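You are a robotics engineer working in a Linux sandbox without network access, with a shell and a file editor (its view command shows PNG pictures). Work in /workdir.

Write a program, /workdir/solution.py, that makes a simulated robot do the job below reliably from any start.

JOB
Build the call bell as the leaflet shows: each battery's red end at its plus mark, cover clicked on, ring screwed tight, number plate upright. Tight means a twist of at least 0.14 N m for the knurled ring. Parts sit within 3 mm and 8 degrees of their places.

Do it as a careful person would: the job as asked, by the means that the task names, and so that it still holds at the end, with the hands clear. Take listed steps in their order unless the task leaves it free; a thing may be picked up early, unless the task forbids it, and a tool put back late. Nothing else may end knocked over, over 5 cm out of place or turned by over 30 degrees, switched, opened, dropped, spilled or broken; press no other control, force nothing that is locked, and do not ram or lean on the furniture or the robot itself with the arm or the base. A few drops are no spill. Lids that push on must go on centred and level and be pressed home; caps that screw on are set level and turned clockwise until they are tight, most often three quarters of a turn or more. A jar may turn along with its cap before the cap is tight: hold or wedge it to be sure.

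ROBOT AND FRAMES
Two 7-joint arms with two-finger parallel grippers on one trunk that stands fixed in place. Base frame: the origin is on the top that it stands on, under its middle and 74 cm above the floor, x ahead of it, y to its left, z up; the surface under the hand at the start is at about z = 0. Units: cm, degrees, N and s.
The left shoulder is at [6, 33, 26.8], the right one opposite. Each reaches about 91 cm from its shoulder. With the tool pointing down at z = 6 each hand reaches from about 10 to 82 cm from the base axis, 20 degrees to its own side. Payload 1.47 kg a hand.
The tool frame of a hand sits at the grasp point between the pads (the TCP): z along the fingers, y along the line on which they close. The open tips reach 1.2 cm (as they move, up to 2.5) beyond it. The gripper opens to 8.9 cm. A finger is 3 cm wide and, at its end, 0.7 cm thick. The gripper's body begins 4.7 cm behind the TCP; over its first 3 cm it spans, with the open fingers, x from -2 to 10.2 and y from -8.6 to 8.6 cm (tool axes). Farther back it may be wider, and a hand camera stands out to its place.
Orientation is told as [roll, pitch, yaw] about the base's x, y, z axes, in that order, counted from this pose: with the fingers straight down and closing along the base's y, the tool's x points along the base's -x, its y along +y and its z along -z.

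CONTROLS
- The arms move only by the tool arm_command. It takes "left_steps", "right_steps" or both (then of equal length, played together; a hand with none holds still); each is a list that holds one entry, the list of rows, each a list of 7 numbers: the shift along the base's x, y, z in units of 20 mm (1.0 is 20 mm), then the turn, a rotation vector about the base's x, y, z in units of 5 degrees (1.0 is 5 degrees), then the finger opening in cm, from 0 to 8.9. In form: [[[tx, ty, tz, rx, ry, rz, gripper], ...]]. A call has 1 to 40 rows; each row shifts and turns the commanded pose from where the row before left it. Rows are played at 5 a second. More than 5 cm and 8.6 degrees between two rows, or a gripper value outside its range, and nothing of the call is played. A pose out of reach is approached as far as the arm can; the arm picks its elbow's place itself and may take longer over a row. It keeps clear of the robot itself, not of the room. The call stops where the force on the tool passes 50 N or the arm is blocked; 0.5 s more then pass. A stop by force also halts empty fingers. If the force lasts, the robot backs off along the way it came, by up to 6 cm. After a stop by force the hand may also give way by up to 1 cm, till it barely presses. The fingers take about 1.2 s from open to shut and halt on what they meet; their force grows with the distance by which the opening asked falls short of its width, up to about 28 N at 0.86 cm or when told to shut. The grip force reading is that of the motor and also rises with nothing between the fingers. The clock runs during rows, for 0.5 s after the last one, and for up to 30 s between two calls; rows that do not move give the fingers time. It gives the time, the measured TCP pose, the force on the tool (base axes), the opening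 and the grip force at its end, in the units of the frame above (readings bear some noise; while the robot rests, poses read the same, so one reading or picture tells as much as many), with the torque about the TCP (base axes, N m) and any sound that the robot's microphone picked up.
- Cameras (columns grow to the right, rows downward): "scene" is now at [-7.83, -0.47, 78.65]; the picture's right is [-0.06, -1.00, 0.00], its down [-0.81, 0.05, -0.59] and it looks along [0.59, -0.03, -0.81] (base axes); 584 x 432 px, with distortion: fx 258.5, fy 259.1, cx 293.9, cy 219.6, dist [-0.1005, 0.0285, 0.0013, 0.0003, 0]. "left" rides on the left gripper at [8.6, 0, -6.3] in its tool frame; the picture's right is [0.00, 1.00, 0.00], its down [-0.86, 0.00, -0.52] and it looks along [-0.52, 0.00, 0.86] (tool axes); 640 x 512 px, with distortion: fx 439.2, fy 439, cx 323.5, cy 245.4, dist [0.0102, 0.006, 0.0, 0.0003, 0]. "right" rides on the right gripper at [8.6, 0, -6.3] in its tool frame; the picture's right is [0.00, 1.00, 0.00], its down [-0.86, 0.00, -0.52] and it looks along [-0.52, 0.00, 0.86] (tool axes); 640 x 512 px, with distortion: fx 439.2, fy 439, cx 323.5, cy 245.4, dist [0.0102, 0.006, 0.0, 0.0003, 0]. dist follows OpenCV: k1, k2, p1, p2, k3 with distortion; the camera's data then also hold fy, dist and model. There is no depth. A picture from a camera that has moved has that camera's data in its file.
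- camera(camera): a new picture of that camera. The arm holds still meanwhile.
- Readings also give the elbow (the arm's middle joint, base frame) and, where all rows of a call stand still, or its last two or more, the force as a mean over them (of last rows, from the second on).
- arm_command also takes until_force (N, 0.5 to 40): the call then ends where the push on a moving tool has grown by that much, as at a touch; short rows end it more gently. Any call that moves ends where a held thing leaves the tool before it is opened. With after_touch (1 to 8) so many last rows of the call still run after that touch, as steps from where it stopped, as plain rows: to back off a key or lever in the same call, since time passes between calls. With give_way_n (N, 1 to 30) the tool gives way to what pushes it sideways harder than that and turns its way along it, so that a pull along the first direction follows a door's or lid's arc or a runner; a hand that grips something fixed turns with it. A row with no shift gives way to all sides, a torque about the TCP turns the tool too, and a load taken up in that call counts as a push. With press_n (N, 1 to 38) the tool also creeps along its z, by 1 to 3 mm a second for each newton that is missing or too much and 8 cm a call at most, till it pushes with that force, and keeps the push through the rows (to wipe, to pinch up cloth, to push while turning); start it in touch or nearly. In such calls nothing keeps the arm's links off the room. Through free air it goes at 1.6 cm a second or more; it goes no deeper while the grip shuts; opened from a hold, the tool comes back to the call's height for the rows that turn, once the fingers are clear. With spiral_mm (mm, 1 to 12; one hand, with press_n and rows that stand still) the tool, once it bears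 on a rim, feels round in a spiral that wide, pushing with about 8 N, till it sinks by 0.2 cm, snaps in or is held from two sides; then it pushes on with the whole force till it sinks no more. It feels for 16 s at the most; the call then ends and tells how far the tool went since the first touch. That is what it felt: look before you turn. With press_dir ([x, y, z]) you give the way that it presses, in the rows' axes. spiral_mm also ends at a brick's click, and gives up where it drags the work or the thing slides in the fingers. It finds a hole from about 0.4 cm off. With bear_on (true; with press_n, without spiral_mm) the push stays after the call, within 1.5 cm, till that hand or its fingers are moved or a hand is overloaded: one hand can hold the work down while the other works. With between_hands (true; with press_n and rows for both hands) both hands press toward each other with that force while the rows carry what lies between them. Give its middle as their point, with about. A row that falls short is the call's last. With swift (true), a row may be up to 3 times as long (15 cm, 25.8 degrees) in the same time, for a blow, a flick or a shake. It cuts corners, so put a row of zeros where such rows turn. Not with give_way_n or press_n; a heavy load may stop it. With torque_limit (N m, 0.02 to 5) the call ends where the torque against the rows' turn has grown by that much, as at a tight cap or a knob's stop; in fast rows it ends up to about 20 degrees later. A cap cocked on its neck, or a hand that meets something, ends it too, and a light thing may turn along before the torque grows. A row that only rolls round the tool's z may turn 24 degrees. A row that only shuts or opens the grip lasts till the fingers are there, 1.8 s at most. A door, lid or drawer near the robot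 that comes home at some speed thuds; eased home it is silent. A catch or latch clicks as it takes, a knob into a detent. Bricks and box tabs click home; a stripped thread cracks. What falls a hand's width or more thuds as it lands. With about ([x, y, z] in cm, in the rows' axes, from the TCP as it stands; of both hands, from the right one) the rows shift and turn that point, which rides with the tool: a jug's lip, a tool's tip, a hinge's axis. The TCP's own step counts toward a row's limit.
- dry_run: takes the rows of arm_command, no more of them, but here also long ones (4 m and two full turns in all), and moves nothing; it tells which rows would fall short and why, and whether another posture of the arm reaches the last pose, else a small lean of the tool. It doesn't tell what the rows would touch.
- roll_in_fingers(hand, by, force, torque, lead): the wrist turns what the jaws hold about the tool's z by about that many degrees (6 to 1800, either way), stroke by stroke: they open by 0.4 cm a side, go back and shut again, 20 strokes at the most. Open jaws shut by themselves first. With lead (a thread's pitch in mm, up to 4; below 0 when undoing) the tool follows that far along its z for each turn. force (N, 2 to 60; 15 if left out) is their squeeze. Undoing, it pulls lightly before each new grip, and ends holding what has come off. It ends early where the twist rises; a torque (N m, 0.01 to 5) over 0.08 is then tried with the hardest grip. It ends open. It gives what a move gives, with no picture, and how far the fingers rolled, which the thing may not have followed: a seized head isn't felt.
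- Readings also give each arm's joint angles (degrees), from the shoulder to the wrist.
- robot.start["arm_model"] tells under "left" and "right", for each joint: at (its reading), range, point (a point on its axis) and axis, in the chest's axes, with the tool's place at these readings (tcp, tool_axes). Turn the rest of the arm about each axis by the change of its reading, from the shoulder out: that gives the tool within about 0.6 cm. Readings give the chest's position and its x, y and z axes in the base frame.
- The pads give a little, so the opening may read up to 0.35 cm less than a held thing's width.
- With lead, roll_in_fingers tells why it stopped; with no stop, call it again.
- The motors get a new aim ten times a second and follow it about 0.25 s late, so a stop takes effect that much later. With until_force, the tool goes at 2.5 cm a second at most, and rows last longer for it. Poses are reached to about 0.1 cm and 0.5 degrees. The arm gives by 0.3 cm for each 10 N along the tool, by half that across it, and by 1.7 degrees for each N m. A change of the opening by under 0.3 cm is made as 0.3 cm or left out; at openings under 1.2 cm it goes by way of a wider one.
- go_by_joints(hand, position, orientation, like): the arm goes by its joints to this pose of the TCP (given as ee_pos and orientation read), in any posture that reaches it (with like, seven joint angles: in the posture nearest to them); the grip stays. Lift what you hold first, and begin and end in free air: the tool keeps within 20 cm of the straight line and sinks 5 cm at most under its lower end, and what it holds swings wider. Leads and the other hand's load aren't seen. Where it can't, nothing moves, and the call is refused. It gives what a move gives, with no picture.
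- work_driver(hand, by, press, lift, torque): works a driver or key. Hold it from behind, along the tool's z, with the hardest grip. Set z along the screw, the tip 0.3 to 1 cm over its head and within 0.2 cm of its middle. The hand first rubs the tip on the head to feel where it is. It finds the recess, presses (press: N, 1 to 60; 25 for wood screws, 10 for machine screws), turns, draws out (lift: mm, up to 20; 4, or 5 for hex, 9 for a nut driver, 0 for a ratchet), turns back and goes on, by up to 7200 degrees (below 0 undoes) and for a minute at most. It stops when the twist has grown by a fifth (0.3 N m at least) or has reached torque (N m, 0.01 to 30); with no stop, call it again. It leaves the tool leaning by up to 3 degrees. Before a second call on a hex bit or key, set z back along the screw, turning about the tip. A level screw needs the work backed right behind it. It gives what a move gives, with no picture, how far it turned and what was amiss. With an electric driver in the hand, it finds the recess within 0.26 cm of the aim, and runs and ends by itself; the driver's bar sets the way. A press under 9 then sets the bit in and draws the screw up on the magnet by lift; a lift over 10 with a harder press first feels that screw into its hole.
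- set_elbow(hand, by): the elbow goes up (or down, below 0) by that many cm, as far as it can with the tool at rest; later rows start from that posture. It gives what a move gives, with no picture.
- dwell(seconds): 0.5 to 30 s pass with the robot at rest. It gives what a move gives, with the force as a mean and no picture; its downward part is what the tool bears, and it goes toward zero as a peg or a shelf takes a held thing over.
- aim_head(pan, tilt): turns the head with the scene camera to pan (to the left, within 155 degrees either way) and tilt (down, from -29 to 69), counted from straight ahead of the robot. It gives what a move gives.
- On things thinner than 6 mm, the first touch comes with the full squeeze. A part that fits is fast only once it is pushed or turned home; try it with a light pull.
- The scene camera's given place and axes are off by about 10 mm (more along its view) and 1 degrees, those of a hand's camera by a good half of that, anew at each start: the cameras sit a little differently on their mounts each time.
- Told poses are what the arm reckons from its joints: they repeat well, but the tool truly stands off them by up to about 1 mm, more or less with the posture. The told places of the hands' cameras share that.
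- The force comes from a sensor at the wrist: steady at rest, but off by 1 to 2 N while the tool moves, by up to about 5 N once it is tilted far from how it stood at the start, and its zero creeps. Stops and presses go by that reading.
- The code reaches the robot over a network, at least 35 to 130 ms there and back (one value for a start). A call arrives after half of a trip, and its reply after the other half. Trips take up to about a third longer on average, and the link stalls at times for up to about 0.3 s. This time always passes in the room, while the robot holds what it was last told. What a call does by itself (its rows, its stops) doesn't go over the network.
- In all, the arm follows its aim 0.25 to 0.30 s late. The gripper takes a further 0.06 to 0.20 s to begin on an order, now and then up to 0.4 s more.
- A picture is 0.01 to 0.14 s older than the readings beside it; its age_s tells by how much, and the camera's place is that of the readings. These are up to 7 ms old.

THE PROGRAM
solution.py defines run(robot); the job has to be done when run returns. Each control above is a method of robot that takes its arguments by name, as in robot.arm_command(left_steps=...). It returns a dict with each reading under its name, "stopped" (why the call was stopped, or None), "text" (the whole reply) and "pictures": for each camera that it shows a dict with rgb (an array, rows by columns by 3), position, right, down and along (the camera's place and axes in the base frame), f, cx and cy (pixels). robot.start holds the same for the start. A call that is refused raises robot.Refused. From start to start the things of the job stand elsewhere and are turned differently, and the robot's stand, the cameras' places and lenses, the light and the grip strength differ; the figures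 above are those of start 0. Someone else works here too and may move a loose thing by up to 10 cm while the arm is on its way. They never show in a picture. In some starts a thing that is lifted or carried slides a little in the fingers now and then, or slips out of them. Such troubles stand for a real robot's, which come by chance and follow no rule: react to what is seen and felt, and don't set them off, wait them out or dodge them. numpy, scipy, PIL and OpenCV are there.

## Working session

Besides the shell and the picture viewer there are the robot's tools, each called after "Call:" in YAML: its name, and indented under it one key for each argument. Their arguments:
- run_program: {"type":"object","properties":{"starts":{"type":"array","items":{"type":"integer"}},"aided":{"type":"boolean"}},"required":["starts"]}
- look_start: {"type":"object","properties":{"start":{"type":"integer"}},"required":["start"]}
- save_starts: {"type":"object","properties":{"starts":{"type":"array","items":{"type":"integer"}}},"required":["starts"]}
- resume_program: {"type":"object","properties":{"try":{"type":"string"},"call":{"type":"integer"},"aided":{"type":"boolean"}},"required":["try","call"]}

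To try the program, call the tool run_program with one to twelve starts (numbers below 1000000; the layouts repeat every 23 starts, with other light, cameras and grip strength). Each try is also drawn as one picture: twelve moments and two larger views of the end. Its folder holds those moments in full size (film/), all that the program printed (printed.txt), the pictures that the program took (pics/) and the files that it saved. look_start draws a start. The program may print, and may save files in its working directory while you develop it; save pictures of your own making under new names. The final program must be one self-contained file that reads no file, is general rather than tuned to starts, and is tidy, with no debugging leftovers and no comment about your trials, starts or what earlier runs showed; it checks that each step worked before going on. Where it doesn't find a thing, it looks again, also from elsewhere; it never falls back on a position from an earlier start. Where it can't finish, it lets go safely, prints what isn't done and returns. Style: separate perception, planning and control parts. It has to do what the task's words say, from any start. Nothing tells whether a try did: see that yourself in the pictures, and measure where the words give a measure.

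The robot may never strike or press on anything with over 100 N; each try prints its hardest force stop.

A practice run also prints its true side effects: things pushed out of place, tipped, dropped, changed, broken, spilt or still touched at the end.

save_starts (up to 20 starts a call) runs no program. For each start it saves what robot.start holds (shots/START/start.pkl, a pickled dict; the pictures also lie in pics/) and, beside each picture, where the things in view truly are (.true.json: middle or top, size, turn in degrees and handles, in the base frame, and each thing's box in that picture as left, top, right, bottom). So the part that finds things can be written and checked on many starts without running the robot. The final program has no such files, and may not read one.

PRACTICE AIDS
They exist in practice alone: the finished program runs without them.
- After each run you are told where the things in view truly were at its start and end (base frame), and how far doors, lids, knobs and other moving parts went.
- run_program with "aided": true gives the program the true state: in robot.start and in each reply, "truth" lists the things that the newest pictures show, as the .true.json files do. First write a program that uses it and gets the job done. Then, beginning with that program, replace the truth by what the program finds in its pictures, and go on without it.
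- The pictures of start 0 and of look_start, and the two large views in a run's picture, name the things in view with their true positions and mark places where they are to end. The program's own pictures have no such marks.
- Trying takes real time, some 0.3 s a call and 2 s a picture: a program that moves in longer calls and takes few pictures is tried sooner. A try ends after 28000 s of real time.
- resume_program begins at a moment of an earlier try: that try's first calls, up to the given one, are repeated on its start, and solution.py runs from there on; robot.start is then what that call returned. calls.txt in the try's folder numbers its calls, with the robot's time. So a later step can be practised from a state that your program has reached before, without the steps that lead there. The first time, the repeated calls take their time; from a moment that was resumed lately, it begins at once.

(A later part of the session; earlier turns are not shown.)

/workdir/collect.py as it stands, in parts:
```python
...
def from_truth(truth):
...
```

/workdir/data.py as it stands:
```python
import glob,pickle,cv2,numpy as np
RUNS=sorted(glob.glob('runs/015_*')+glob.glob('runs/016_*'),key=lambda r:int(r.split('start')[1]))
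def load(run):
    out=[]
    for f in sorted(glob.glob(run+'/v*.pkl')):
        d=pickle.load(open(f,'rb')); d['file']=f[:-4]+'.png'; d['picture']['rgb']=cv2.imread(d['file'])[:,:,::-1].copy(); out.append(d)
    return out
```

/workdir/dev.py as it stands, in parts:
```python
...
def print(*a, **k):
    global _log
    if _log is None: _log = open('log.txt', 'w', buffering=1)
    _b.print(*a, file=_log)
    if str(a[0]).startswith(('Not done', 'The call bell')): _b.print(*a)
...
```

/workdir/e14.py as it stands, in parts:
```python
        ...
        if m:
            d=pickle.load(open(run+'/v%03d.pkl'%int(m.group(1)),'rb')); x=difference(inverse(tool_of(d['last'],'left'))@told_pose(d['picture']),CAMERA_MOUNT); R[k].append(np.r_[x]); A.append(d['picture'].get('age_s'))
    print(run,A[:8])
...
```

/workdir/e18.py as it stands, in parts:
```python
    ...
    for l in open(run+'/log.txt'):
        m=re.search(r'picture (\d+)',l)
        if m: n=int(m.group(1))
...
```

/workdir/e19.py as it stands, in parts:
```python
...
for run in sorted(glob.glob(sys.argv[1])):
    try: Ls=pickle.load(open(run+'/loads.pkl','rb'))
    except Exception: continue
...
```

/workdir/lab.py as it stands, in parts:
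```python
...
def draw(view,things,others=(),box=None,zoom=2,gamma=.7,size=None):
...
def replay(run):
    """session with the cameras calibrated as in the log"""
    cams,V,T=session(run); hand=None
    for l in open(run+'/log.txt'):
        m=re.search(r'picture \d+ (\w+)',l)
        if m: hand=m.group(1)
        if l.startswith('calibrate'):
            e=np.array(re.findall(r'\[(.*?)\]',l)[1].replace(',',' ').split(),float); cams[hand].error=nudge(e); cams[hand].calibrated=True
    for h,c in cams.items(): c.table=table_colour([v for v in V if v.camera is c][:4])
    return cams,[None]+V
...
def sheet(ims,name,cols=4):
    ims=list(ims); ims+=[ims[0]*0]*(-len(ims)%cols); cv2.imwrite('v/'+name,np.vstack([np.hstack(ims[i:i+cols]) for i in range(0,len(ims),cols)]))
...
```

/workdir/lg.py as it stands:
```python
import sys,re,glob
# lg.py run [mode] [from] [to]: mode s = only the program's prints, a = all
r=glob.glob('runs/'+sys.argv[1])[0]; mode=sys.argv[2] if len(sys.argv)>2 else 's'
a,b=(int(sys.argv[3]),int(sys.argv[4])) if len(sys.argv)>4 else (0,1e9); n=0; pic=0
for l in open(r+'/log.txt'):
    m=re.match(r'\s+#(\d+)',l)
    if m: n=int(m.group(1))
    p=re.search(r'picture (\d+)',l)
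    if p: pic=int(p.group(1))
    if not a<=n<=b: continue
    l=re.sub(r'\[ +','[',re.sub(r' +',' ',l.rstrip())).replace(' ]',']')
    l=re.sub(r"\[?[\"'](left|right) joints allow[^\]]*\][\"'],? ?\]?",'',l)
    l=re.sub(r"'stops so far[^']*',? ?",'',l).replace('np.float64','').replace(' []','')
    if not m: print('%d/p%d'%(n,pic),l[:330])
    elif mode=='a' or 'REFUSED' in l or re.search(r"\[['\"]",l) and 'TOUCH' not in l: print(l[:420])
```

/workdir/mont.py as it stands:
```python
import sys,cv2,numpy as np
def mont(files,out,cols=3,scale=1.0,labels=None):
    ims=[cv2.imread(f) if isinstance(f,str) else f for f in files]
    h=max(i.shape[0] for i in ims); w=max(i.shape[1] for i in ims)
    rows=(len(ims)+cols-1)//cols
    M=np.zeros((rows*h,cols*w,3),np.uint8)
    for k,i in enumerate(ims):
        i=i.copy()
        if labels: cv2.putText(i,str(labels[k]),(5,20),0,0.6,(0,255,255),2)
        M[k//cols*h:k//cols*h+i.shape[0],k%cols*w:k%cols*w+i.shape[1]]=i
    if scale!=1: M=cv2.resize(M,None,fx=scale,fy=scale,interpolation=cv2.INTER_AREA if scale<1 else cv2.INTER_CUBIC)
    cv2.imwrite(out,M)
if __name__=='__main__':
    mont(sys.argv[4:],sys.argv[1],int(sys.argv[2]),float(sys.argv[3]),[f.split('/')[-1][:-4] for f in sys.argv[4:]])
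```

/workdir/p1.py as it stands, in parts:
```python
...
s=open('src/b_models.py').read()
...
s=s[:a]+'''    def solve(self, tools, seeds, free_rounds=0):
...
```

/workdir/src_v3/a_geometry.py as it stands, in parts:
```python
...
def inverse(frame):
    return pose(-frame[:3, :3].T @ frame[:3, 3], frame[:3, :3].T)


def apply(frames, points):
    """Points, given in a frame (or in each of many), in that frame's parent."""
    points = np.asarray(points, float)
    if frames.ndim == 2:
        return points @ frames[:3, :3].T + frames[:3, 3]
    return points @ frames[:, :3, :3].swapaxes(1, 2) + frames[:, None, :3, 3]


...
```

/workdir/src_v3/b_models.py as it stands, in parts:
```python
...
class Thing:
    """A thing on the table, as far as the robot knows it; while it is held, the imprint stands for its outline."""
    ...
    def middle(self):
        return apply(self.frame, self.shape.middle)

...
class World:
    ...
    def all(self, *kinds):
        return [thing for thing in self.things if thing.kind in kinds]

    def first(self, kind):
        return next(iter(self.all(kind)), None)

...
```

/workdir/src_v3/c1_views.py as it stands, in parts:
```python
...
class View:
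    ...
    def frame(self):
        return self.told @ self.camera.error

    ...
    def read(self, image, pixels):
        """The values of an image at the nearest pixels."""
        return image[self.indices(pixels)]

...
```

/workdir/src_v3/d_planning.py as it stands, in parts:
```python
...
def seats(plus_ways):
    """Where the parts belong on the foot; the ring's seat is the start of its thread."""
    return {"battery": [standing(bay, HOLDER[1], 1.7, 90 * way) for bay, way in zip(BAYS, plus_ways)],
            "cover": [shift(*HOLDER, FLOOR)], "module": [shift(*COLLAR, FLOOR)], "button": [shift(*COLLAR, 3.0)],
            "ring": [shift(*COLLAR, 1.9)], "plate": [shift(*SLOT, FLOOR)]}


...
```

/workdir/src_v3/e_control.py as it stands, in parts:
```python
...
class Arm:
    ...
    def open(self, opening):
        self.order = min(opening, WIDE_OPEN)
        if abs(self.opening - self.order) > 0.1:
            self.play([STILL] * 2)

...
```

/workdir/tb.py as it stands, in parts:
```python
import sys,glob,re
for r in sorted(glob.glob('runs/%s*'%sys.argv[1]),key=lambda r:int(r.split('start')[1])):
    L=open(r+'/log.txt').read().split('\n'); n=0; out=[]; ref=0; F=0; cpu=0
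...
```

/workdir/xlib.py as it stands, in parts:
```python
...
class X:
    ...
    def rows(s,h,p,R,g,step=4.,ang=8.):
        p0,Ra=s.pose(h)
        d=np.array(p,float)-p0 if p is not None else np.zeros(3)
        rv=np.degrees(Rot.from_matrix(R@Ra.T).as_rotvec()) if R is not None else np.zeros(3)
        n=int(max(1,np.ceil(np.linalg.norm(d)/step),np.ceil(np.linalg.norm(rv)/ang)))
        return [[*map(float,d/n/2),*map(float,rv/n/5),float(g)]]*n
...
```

```bash
cd /workdir && python lg.py 023_start9 s 183 290 | cut -c1-150 | grep -v "misfit\|level\|refit"; python lg.py 023_start9 a 196 203 | grep '#' | cut -c1-150
```

```text
184/p47 locate button [63.44 15.4 1.67] yaw -117.1 tilt 0.0 [0.78 0.81]
184/p47 plans [('left', (0.7), 0.0), ('left', (0.9), 0.0), ('left', (1.0), 0.0), ('left', (1.0), 0.0)]
187/p48  check button 0.86 [-0.02 -0.02 -0. -0.01 0. 0.]
191/p49  imprint button 0.60 341 284
191/p49  true-est [0.04 -0.06 0.14]
192/p49  placing 0.2
195/p50  load button steady 0.74 [0.94] change [0. 0. 0.] [0. -0. -0.]
195/p50  true-est [0.11 0.02 0.07]
195/p50  foot [0.78 0.73] change [-0.03 -0.05 -0.08 -0.02 -0. -0.16]
200/p51  load button steady 0.72 [0.92] change [0. 0. 0.] [-0. -0. -0.]
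200/p51  true-est [0.1 -0.05 0.1]
200/p51  foot [0.79 0.74] change [0. 0.03 -0.1 -0.09 0.04 0.]
202/p51  first touch 0.46
203/p51 button: it did not go into its seat
203/p51  placing 0.0
205/p52  load button steady 0.73 [0.93] change [0. 0. 0.] [-0. -0. 0.]
205/p52  true-est [0.1 -0. 0.12]
205/p52  foot [0.78 0.73] change [-0. 0.03 -0.08 -0.02 0. 0.]
208/p53  load button steady 0.71 [0.91] change [0. 0. 0.] [0. -0. 0.]
208/p53  true-est [0.07 -0.1 0.1]
208/p53  foot [0.77 0.72] change [-0.01 -0.01 -0.1 -0.08 0.05 -0.]
210/p53  first touch 0.32
211/p53 button: it did not go into its seat
221/p55 locate button [49.02 27.35 0.73] yaw -87.0 tilt 0.0 [0.8 0.84]
221/p55 plans [('left', (0.1), 0.0), ('left', (0.1), 0.0), ('left', (0.2), 0.0), ('left', (0.2), 0.0)]
224/p56  check button 0.95 [0.04 -0. -0. -0.03 0.04 0.]
229/p57  imprint button 0.80 336 264
229/p57  true-est [-0.02 0.02 0.07]
230/p57  placing 0.1
233/p58  load button steady 0.13 [0.55 0.83 0.83 0.04 0.04] change [-0. 0.02 0.59] [-0.1 0.06 -0.1]
233/p58  true-est [-0.03 0.04 0.07]
233/p58  foot [0.82 0.77] change [-0.04 -0. -0.06 -0.04 -0.02 0.27]
236/p59  load button steady 0.79 [0.99] change [0. 0. 0.] [0. -0. -0.]
236/p59  true-est [-0.03 0.03 0.08]
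236/p59  foot [0.8 0.75] change [0.02 0.02 -0.05 -0.05 0.08 -0.12]
240/p59  first touch -0.02
246/p61 locate button [49.61 14.16 3.68] yaw -111.7 tilt 0.0 [0.75 0.73]
250/p63 locate ring [74.91 14.56 2.] yaw -26.9 tilt 21.0 [0.72 0.8]
250/p63 plans [('left', (4.0), 1.6), ('left', (4.2), 1.6), ('left', (4.4), 2.8), ('left', (4.9), 1.6)]
253/p64  check ring 0.85 [0.08 -0. -0.01 -0.15 -0.07 -1.89]
258/p65  imprint ring 0.41 440 319
258/p65  true-est [-0. 0.1 0.]
259/p65  placing 1.1
262/p66  load ring steady 0.22 [0.55 0.24 0.19 0.22 0.23] change [0. 0. 0.] [0. 0. -0.]
262/p66  true-est [0.09 -0.03 -0.05]
262/p66  foot [0.67 0.64] change [-0.03 -0.04 -0.02 -0. 0.02 0.65]
265/p67  load ring steady 0.22 [0.55 0.2 0.2 0.2 0.18] change [0. 0. 0.] [0. 0. -0.]
265/p67  true-est [0.06 0.03 -0.09]
265/p67  foot [0.58 0.42] change [0.03 -0.04 -0.02 -0. 0.03 0.15]
267/p67  first touch 0.82
 #268 t447 cpu0.0 ar l [49.53, 13.79, 5.95] [0.7, 24.3, -156.8] F [-0.7, -1.3, 8.1] Mz -0.02 w 5.45 {'press_n': 9, 'press_dir': [0.0, 0.0, -1.0], 'spi
269/p67  after spiral 0.73
270/p67 ring: it did not go into its seat
270/p67  placing 0.7
272/p68  load ring steady 0.24 [0.55 0.19 0.22 0.28 0.28] change [0. 0. 0.] [-0. -0. -0.]
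272/p68  true-est [-0.06 -0.02 -0.01]
272/p68  foot [0.7 0.65] change [0.02 0.01 -0.02 -0. 0.02 -0.33]
274/p69  load ring steady 0.22 [0.55 0.22 0.23 0.26 0.23] change [0. 0. 0.] [0. 0. 0.]
274/p69  true-est [-0.04 0.03 -0.06]
274/p69  foot [0.63 0.44] change [-0.03 -0.01 -0.02 -0. 0.04 0.32]
276/p69  first touch 0.72
 #277 t466 cpu0.0 ar l [49.83, 14.36, 5.21] [0.8, 23.8, -156.9] F [-1.9, -1.4, -1.3] Mz -0.05 w 5.45 {'press_n': 9, 'press_dir': [0.0, 0.0, -1.0], 'sp
278/p69  after spiral -0.01
284/p71 locate ring [49.61 14.45 2.9] yaw 13.7 tilt 9.9 [0.63 0.66]
284/p71 plans [('left', (0.8), 0.0), ('left', (0.9), 0.0), ('left', (0.9), 0.0), ('left', (1.2), 0.0)]
287/p72  check ring 0.37 [0.09 -0.02 -0. 0.06 0.04 0.4]
 #196 t331 cpu0.2 ar l [49.64, 13.86, 9.08] [-0.1, -0.3, -68.3] F [-0.5, 0.7, 0.5] Mz -0.01 w 3.17 {'until_force': 12}
 #197 t332 cpu0.0 ar l [49.72, 14.01, 9.04] [0.0, -0.3, -67.8] F [-0.5, 0.5, 0.2] Mz 0.0 w 3.17 {'until_force': 12}
 #198 t333 cpu0.0 ar l [49.64, 13.88, 9.04] [0.0, -0.3, -68.4] F [-0.6, 0.6, 0.4] Mz 0.0 w 3.17 {'until_force': 12}
 #199 t335 cpu0.0 ar l [49.69, 13.99, 6.91] [0.0, -0.4, -67.9] F [-0.3, 0.8, 0.4] Mz 0.0 w 3.17 {'until_force': 12}
 #200 picture 51 left cpu 0.0
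 #201 t336 cpu0.2 ar l [49.72, 14.0, 6.71] [0.0, -0.4, -67.9] F [0.0, 0.7, 0.4] Mz 0.0 w 3.17 {'until_force': 12}
 #202 t338 cpu0.0 ar l [49.8, 13.94, 6.42] [0.0, -0.4, -67.9] F [-0.5, 0.7, 1.0] Mz 0.0 w 3.17 {'until_force': 4.5} ['stopped in row 6 (left hand): TO
 #203 t340 cpu0.0 ar l [49.6, 14.03, 8.81] [0.0, -0.3, -68.4] F [-0.5, 0.8, 0.0] Mz -0.01 w 3.17
```

```bash
cd /workdir && cat > e21.py <<'EOF'
from lab import *
S=seats([1,1]); rows={}
for run in sorted(sum([glob.glob('runs/%s*'%a) for a in sys.argv[1].split(',')],[])):
    L=open(run+'/log.txt').read().split('\n'); P=[]
    for i,l in enumerate(L):
        m=re.search(r'#(\d+) t\d+ \S+ \w+ \w \[(.*?)\] \[(.*?)\]',l)
        if m: P.append(np.array(eval(m.group(2)))); n=int(m.group(1)); o=eval(m.group(3))
        m=re.search(r'picture (\d+)',l)
        if m: pic=int(m.group(1)); p0=P[-1] if P else 0
        m=re.match(r'\s+load (\w+)',l)
        if m: k=m.group(1)
        if 'first touch' in l:
            T=from_truth([t for t in pickle.load(open(run+'/v%03d.pkl'%pic,'rb'))['truth'] if 'centre' in t]); f=T.first('foot')
            if f is None or not T.all(k): continue
            p=max(T.all(k),key=lambda t:t.middle[2]); e=min([(apply(inverse(f.frame),p.middle)-s[:3,3])[:2] for s in S[k]],key=np.linalg.norm)
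            d=(f.frame[:3,:3].T@(P[-1]-p0))[:2]; sp=[x.split()[-1] for x in L[i:i+4] if 'after spiral' in x]
            rows.setdefault(k,[]).append('%s#%d off %.2f lean %.0f touch %s %s'%(run[5:].replace('_start','s'),n,np.linalg.norm(e+d),np.hypot(*o[:2]),l.split()[-1],''.join(sp)))
for k in sys.argv[2:]: print(k,'\n  '+'\n  '.join(' | '.join(rows[k][i:i+3]) for i in range(0,len(rows[k]),3)))
EOF
python e21.py 021,023 button; python e21.py 023 ring battery plate module cover
```

```text
button 
  021s0#209 off 0.15 lean 0 touch -0.01  | 021s1#233 off 0.19 lean 0 touch -0.08  | 021s14#306 off 0.08 lean 12 touch -0.04 
  021s2#250 off 0.52 lean 4 touch 0.96  | 021s2#276 off 0.20 lean 0 touch 0.39  | 021s2#283 off 0.09 lean 0 touch 0.37 
  021s2#290 off 0.11 lean 0 touch 0.11  | 021s5#352 off 0.08 lean 0 touch -0.05  | 021s5#378 off 0.11 lean 12 touch 0.25 
  021s8#195 off 0.09 lean 12 touch -0.07  | 023s11#234 off 0.10 lean 0 touch -0.03  | 023s14#228 off 0.04 lean 12 touch 0.01 
  023s25#250 off 0.08 lean 0 touch -0.01  | 023s25#275 off 0.21 lean 12 touch 0.40  | 023s25#284 off 0.27 lean 12 touch 0.37 
  023s25#313 off 0.18 lean 0 touch 0.41  | 023s25#322 off 0.17 lean 0 touch 0.43  | 023s25#350 off 0.09 lean 0 touch -0.02 
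  023s28#232 off 0.12 lean 0 touch -0.04  | 023s39#280 off 0.24 lean 35 touch 0.13  | 023s41#217 off 0.17 lean 0 touch 0.01 
  023s9#202 off 0.27 lean 0 touch 0.46  | 023s9#210 off 0.20 lean 0 touch 0.32  | 023s9#240 off 0.09 lean 0 touch -0.02 
ring 
  023s11#262 off 0.11 lean 1 touch -0.07  | 023s14#258 off 0.14 lean 12 touch 0.06  | 023s25#381 off 0.07 lean 24 touch 0.01 
  023s28#257 off 0.10 lean 0 touch -0.09  | 023s39#309 off 0.13 lean 0 touch -0.01  | 023s41#245 off 0.02 lean 12 touch 0.00 
  023s9#267 off 0.37 lean 24 touch 0.82 0.73 | 023s9#268 off 0.38 lean 24 touch -0.08]'] 0.73 | 023s9#276 off 0.26 lean 24 touch 0.72 -0.01
  023s9#277 off 0.23 lean 24 touch one'] -0.01 | 023s9#302 off 0.25 lean 0 touch 0.04  | 023s9#325 off 0.35 lean 3 touch 0.59 -0.31
  023s9#326 off 0.21 lean 3 touch one'] -0.31
battery 
  023s11#43 off 0.13 lean 25 touch 0.65 0.00 | 023s11#44 off 0.37 lean 25 touch -0.49]'] 0.00 | 023s11#87 off 0.13 lean 25 touch 0.57 -0.02
  023s11#88 off 0.07 lean 25 touch one'] -0.02 | 023s14#56 off 0.05 lean 17 touch 0.96 -0.03 | 023s14#57 off 0.06 lean 18 touch one'] -0.03
  023s14#115 off 0.11 lean 25 touch 0.60 -0.09 | 023s14#116 off 0.08 lean 24 touch one'] -0.09 | 023s25#61 off 0.12 lean 26 touch 0.55 -0.07
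  023s25#62 off 0.22 lean 25 touch one'] -0.07 | 023s25#100 off 0.08 lean 25 touch 0.65 -0.08 | 023s25#101 off 0.18 lean 26 touch one'] -0.08
  023s28#67 off 0.24 lean 25 touch 0.55 -0.08 | 023s28#68 off 0.09 lean 25 touch one'] -0.08 | 023s28#113 off 0.05 lean 33 touch 0.88 -0.13
  023s28#114 off 0.08 lean 34 touch -0.51]'] -0.13 | 023s39#42 off 0.15 lean 25 touch 0.57 -0.04 | 023s39#43 off 0.09 lean 25 touch one'] -0.04
  023s39#88 off 0.12 lean 24 touch 0.86 0.87 | 023s39#89 off 0.27 lean 24 touch 0.0]'] 0.87 | 023s39#102 off 0.05 lean 24 touch 0.87 0.85
  023s39#103 off 0.38 lean 24 touch -0.02]'] 0.85 | 023s39#133 off 0.10 lean 25 touch 0.57 -0.05 | 023s39#134 off 0.06 lean 25 touch one'] -0.05
  023s4#41 off 0.04 lean 25 touch 0.55 -0.09 | 023s4#42 off 0.33 lean 25 touch one'] -0.09 | 023s41#52 off 0.12 lean 17 touch 0.54 -0.01
  023s41#53 off 0.12 lean 18 touch one'] -0.01 | 023s41#102 off 0.05 lean 17 touch 0.70 0.03 | 023s41#103 off 0.12 lean 17 touch one'] 0.03
  023s9#44 off 0.15 lean 34 touch 0.50 -0.11 | 023s9#45 off 0.15 lean 36 touch one'] -0.11 | 023s9#84 off 0.00 lean 25 touch 0.45 -0.15
  023s9#85 off 0.14 lean 26 touch -0.33]'] -0.15
plate 
  023s11#327 off 0.18 lean 0 touch 1.04 0.04 | 023s11#328 off 0.07 lean 1 touch one'] 0.04 | 023s14#347 off 0.09 lean 0 touch 0.97 -0.05
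  023s14#348 off 0.13 lean 1 touch one'] -0.05 | 023s25#443 off 0.09 lean 0 touch -0.04  | 023s28#346 off 1.00 lean 27 touch -0.00 
  023s28#370 off 0.07 lean 0 touch -0.01  | 023s39#372 off 0.07 lean 0 touch 0.96 0.99 | 023s39#373 off 0.15 lean 0 touch 0.01]'] 0.99
  023s39#382 off 0.12 lean 1 touch 0.93 -0.07 | 023s39#383 off 0.14 lean 1 touch one'] -0.07 | 023s41#334 off 0.23 lean 12 touch 1.08 0.94
  023s41#335 off 0.06 lean 11 touch -0.13]'] 0.94 | 023s41#343 off 0.16 lean 12 touch 1.10 0.85 | 023s41#344 off 0.20 lean 10 touch -0.26]'] 0.85
  023s41#363 off 0.09 lean 13 touch 0.83 -0.17 | 023s41#364 off 0.13 lean 13 touch one'] -0.17 | 023s41#389 off 0.18 lean 0 touch 1.38 0.28
  023s41#390 off 0.12 lean 1 touch one'] 0.28 | 023s9#397 off 0.13 lean 0 touch -0.05 
module 
  023s11#176 off 0.48 lean 0 touch 0.87 0.11 | 023s11#177 off 0.04 lean 1 touch one'] 0.11 | 023s11#206 off 0.07 lean 0 touch 0.40 -0.09
  023s11#207 off 0.11 lean 3 touch -0.42]'] -0.09 | 023s14#198 off 0.04 lean 12 touch 0.52 -0.01 | 023s14#199 off 0.34 lean 12 touch -0.02]'] -0.01
  023s25#196 off 0.53 lean 24 touch 0.66 0.05 | 023s25#197 off 0.09 lean 24 touch one'] 0.05 | 023s28#202 off 0.01 lean 1 touch -0.06 
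  023s39#247 off 0.11 lean 36 touch 0.03  | 023s41#188 off 0.07 lean 12 touch 0.53 0.02 | 023s41#189 off 0.21 lean 12 touch one'] 0.02
  023s9#174 off 0.01 lean 0 touch -0.07 
cover 
  023s11#130 off 0.14 lean 0 touch 1.44 0.16 | 023s11#131 off 0.17 lean 2 touch one'] 0.16 | 023s14#157 off 0.07 lean 12 touch 0.11 
  023s25#141 off 0.02 lean 12 touch 0.12  | 023s28#161 off 0.16 lean 12 touch 1.26 -0.14 | 023s28#162 off 0.16 lean 14 touch one'] -0.14
  023s39#184 off 0.08 lean 0 touch 0.19  | 023s41#146 off 0.02 lean 0 touch 1.29 -0.02 | 023s41#147 off 0.14 lean 0 touch one'] -0.02
  023s9#130 off 0.04 lean 0 touch 0.18 
```

```bash
cd /workdir && python lg.py 023_start41 s 308 400 | cut -c1-330 | grep -v "level\|refit\|foot \|placing" | sed 's/{.*}//; s/cpu[0-9.]*//'; python lg.py 023_start28 s 315 380 | grep "load\|true\|plate:\|touch\|locate"| cut -c1-130
```

```text
311/p72  imprint plate 0.87 256 78
311/p72  true-est [-0.04 0.01 -0.06]
315/p73  load plate steady 0.26 [0.55 0.52 0.33 0.3 0.26] change [0. 0. 0.] [0. 0. 0.]
315/p73  true-est [0.08 0.02 -0.03]
320/p74  load plate steady 0.32 [0.55 0.56 0.41 0.44 0.45] change [-0.2 -0.03 0.25] [0.17 -0.14 0.16]
320/p74  true-est [-0.06 -0.07 0.26]
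320/p74 plate: the plate has slid in the fingers
326/p75  imprint plate 0.88 166 47
326/p75  true-est [0.03 -0.02 -0.03]
330/p76  load plate steady 0.26 [0.55 0.28 0.36 0.24 0.23] change [0. 0. 0.] [0. 0. 0.]
330/p76  true-est [0.06 -0.02 -0.08]
332/p77  load plate steady 0.36 [0.56 0.32 0.36 0.04 0.42] change [0. 0. 0.] [0. -0. -0.]
332/p77  true-est [0.04 0.05 -0.08]
334/p77  first touch 1.08
 #335 t603  ar r [25.97, 25.83, 8.72] [0.6, 10.8, 36.5] F [0.2, 0.0, 7.6] Mz 0.0 w 0.49  ['the right tool went since the first touch: [-0.13, -0.27, -0.13]']
336/p77  after spiral 0.94
337/p77 plate: it did not go into its seat
339/p78  load plate steady 0.19 [0.55 0.36 0.38 0.12 0.2] change [0. 0. 0.] [0. 0. 0.]
339/p78  true-est [0.08 0.01 -0.01]
341/p79  load plate steady 0.17 [0.55 0.35 0.27 0.07 0.26] change [0. 0. 0.] [0. -0. -0.]
341/p79  true-est [0.04 0.04 -0.06]
343/p79  first touch 1.10
 #344 t630  ar r [26.14, 25.78, 8.63] [1.3, 9.7, 38.3] F [-1.8, 5.0, 6.3] Mz -0.18 w 0.51  ['the right tool went since the first touch: [0.1, -0.3, -0.26]']
345/p79  after spiral 0.85
346/p79 plate: it did not go into its seat
352/p80  imprint plate 0.91 144 36
352/p80  true-est [-0.07 -0.03 0.21]
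356/p81  load plate steady 0.28 [0.55 0.34 0.35 0.44 0.44] change [0. 0. 0.] [0. -0. -0.]
356/p81  true-est [-0.09 -0. 0.18]
360/p82  load plate steady 0.34 [0.55 0.39 0.39 0.36 0.33] change [0. 0. 0.] [0. -0. 0.]
360/p82  true-est [0.02 -0.02 0.18]
363/p82  first touch 0.83
 #364 t668  ar r [26.05, 25.8, 7.8] [1.1, 13.3, 37.9] F [-0.5, 1.2, 0.9] Mz 0.05 w 0.49  ['the right tool went since the first touch: [0.06, -0.26, -1.0]', 'stopped in row 10 (right hand): it sank and bears again, or is held from two sides; the commanded pose 
365/p82  after spiral -0.17
372/p84 locate plate [25.96 25.9 4.69] yaw 37.8 tilt 1.5 [0.79 0.77]
372/p84  misfit 0.03 0.30 1.7
372/p84 plans [('right', (0.5), 0.0), ('right', (1.4), 0.0), ('right', (1.5), 1.2), ('right', (2.3), 0.7)]
374/p85  check plate 0.89 [-0.03 -0.01 0. 0.46 0.29 -0.33]
378/p86  imprint plate 0.72 290 57
378/p86  true-est [-0.12 -0.04 -0.28]
381/p87  load plate steady 0.47 [0.67 0.27 0.22 0.23 0.24] change [0. 0. 0.] [-0. -0. -0.]
381/p87  true-est [-0.12 -0.01 -0.29]
386/p88  load plate steady 0.49 [0.69 0.26 0.21 0.24 0.29] change [0. 0. 0.] [-0. 0. 0.]
386/p88  true-est [-0.06 -0.05 -0.26]
389/p88  first touch 1.38
 #390 t707  ar r [26.07, 25.84, 7.75] [-0.8, -0.3, -142.2] F [-0.5, 0.7, 1.0] Mz -0.01 w 0.49  ['the right tool went since the first touch: [0.25, -0.1, -1.08]', 'stopped in row 10 (right hand): it sank and bears again, or is held from two sides; the commanded
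391/p88  after spiral 0.28
397/p90 locate plate [25.98 25.89 4.52] yaw 37.6 tilt 0.0 [0.82 0.71]
397/p90  misfit 0.10 0.13 0.9
397/p90 The call bell is built.
316/p73  load plate steady 0.30 [0.55 0.4 0.45 0.44 0.47] change [0. 0. 0.] [-0. 0. 0.]
316/p73  true-est [-0.1 0.11 0.11]
320/p74  load plate steady 0.26 [0.55 0.37 0.33 0.55 0.48] change [-1.85 -0.06 2.78] [0.62 -28.67 0.57]
320/p74  true-est [0.14 -0.29 3.2]
320/p74 plate: the plate has slid in the fingers
326/p75  true-est [-0.76 0.86 1.22]
330/p76  load plate steady 0.62 [0.82 0.46 0.86 0.9 0.88] change [0.23 -0.06 0.09] [-0.52 2.3 -0.84]
330/p76  true-est [-0.84 0.82 1.29]
330/p76 plate: the plate has slid in the fingers
336/p77  true-est [-0.67 0.73 1.02]
340/p78  load plate steady 0.92 [1.12] change [0. 0. 0.] [0. 0. 0.]
340/p78  true-est [-0.78 0.76 1.01]
344/p79  load plate steady 0.92 [1.12] change [0. 0. 0.] [-0. -0. -0.]
344/p79  true-est [-0.77 0.77 0.98]
346/p79  first touch -0.00
352/p81 locate plate [17.46 -5.2 4.85] yaw 128.9 tilt 10.5 [0.77 0.63]
360/p83  true-est [-0.01 0.05 0.07]
363/p84  load plate steady 0.85 [1.05] change [0. 0. 0.] [0. -0. 0.]
363/p84  true-est [-0.04 0.02 -0.]
365/p85  load plate steady 0.63 [0.83 0.44 0.02 0.07 0.3] change [0. 0. 0.] [-0. 0. -0.]
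365/p85  true-est [-0.02 -0.03 0.04]
370/p85  first touch -0.01
376/p87 locate plate [17.58 -5.28 4.39] yaw 128.8 tilt 0.0 [0.79 0.62]
```

```bash
cd /workdir && cat > e22.py <<'EOF'
from lab import *
ims=[]
for a in sys.argv[1:]:
    run,ns=a.split(':'); run='runs/'+run; cams,V=replay(run); Ls={L['n']:L for L in pickle.load(open(run+'/loads.pkl','rb'))}
    for n in map(int,ns.split(',')):
        L=Ls[n]; p=Thing(L['kind'],L['before'] if L['tag']=='fit' else L['after']); im=draw(V[n],[p],box=(170,150,300,362),zoom=1.3); cv2.putText(im,str(n),(5,20),0,.7,(0,255,0),2); ims.append(im)
sheet(ims,'a.png',4)
EOF
python e22.py 023_start41:72,73,74,76 023_start28:72,73,74,84
```

```text
(no output)
```

View /workdir/v/a.png

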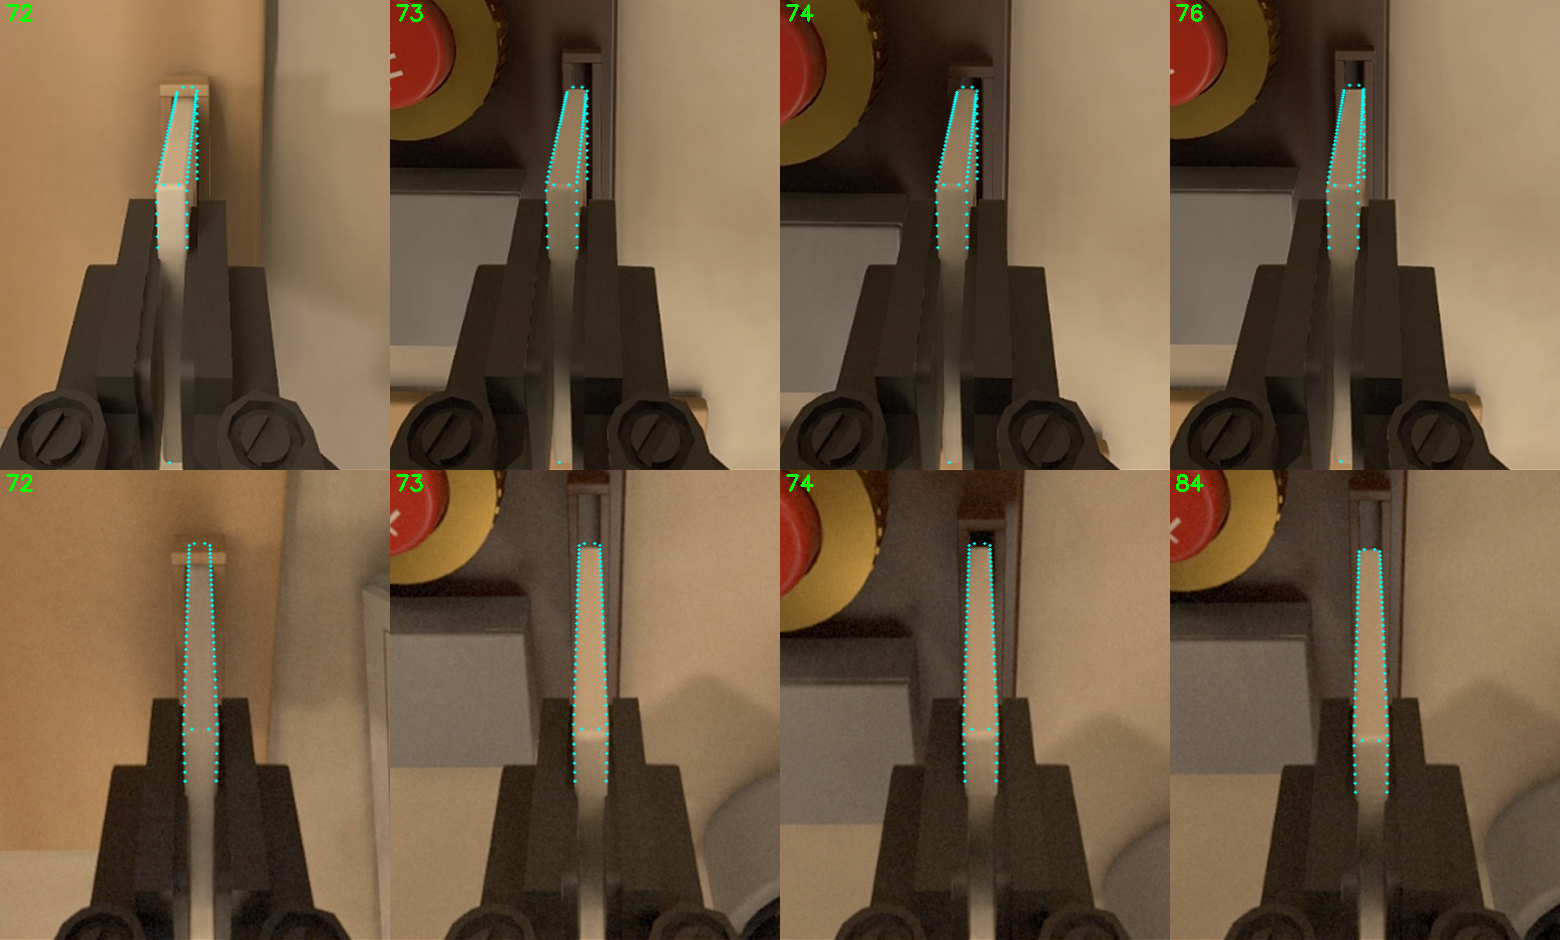

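```bash
cd /workdir && python lg.py 023_start39 s 62 106 | cut -c1-330 | grep -v "level\|refit\|foot " | sed 's/{.*}//; s/cpu[0-9.]*//' | cut -c1-170; python lg.py 023_start25 s 250 262 | cut -c1-150;  python e22.py 023_start39:20,21,22,24
```

```text
63/p17 locate battery [48.52 7.8 2.37] yaw 65.3 tilt 0.6 [0.8 0.78]
63/p17  misfit 0.11 -0.03 0.6
67/p19 locate battery [19.17 20.49 0.69] yaw 14.8 tilt 0.0 [0.78 0.69]
67/p19  board [23.14 10.68 0.48] -168.2144298459202
67/p19  misfit 34.63 -1.71 129.3
67/p19 plans [('left', (16.1), 4.4), ('right', (18.7), 5.6), ('left', (18.9), 5.6), ('left', (20.3), 6.8)]
70/p20  check battery 0.89 [-0.03 -0.05 -0. -0. 0.01 -0.15]
76/p21  imprint battery 0.97 304 278
76/p21  true-est [0.11 0.01 -0.02]
77/p21  placing 3.6
81/p22  load battery steady 0.44 [0.64 0.45 0.28 0.3 0.13] change [0. 0. 0.] [0. -0. 0.]
81/p22  true-est [0.07 -0. -0.02]
86/p23  load battery steady 0.45 [0.65 0.32 0.11 0.3 0.29] change [0. 0. 0.] [0. 0. -0.]
86/p23  true-est [0.01 -0.09 -0.03]
88/p23  first touch 0.86
 #89 t164  ar l [51.48, 6.55, 5.39] [0.0, 24.3, 154.4] F [-3.2, 0.9, 8.8] Mz -0.03 w 4.99  ['the left tool went since the first touch: [0.11, 0.01, 0.0]']
90/p23  after spiral 0.87
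91/p23 battery: it did not go into its seat
91/p23  placing 2.9
93/p24  load battery steady 0.46 [0.66 0.36 0.29 0.32 0.32] change [0. 0. 0.] [-0. 0. -0.]
93/p24  true-est [-0.02 -0. -0.02]
98/p25  load battery steady 0.49 [0.69 0.32 0.26 0.34 0.33] change [0. 0. 0.] [-0. -0. -0.]
98/p25  true-est [0.01 0. -0.06]
102/p25  first touch 0.87
 #103 t196  ar l [50.91, 6.63, 5.37] [0.3, 24.2, 159.1] F [0.4, 3.0, 8.9] Mz -0.04 w 4.99  ['the left tool went since the first touch: [-0.38, 0.09, -0.02]']
104/p25  after spiral 0.85
105/p25 battery: it did not go into its seat
250/p62  first touch -0.01
256/p64  refit foot [0.78 0.78] [0.02 -0. -0.02 0.01 -0. -0.07]
256/p64  level 0.67 0.80 tilt 11.6
256/p64 locate button [21.12 6.64 3.72] yaw 19.0 tilt 11.6 [0.75 0.73]
256/p64  misfit 0.01 -0.01 11.6
256/p64 plans [('left', (1.1), 0.7), ('left', (1.2), 0.7), ('left', (1.3), 0.7), ('left', (1.5), 0.7)]
259/p65  check button 0.76 [0. -0.01 0. -0.01 0.02 0.2]Traceback (most recent call last):
  File "/workdir/e22.py", line 6, in <module>
    L=Ls[n]; p=Thing(L['kind'],L['before'] if L['tag']=='fit' else L['after']); im=draw(V[n],[p],box=(170,150,300,362),zoom=1.3); cv2.putText(im,str(n),(5,20),0,.7,(0,255,0),2); ims.append(im)
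      ~~^^^
KeyError: 20
```

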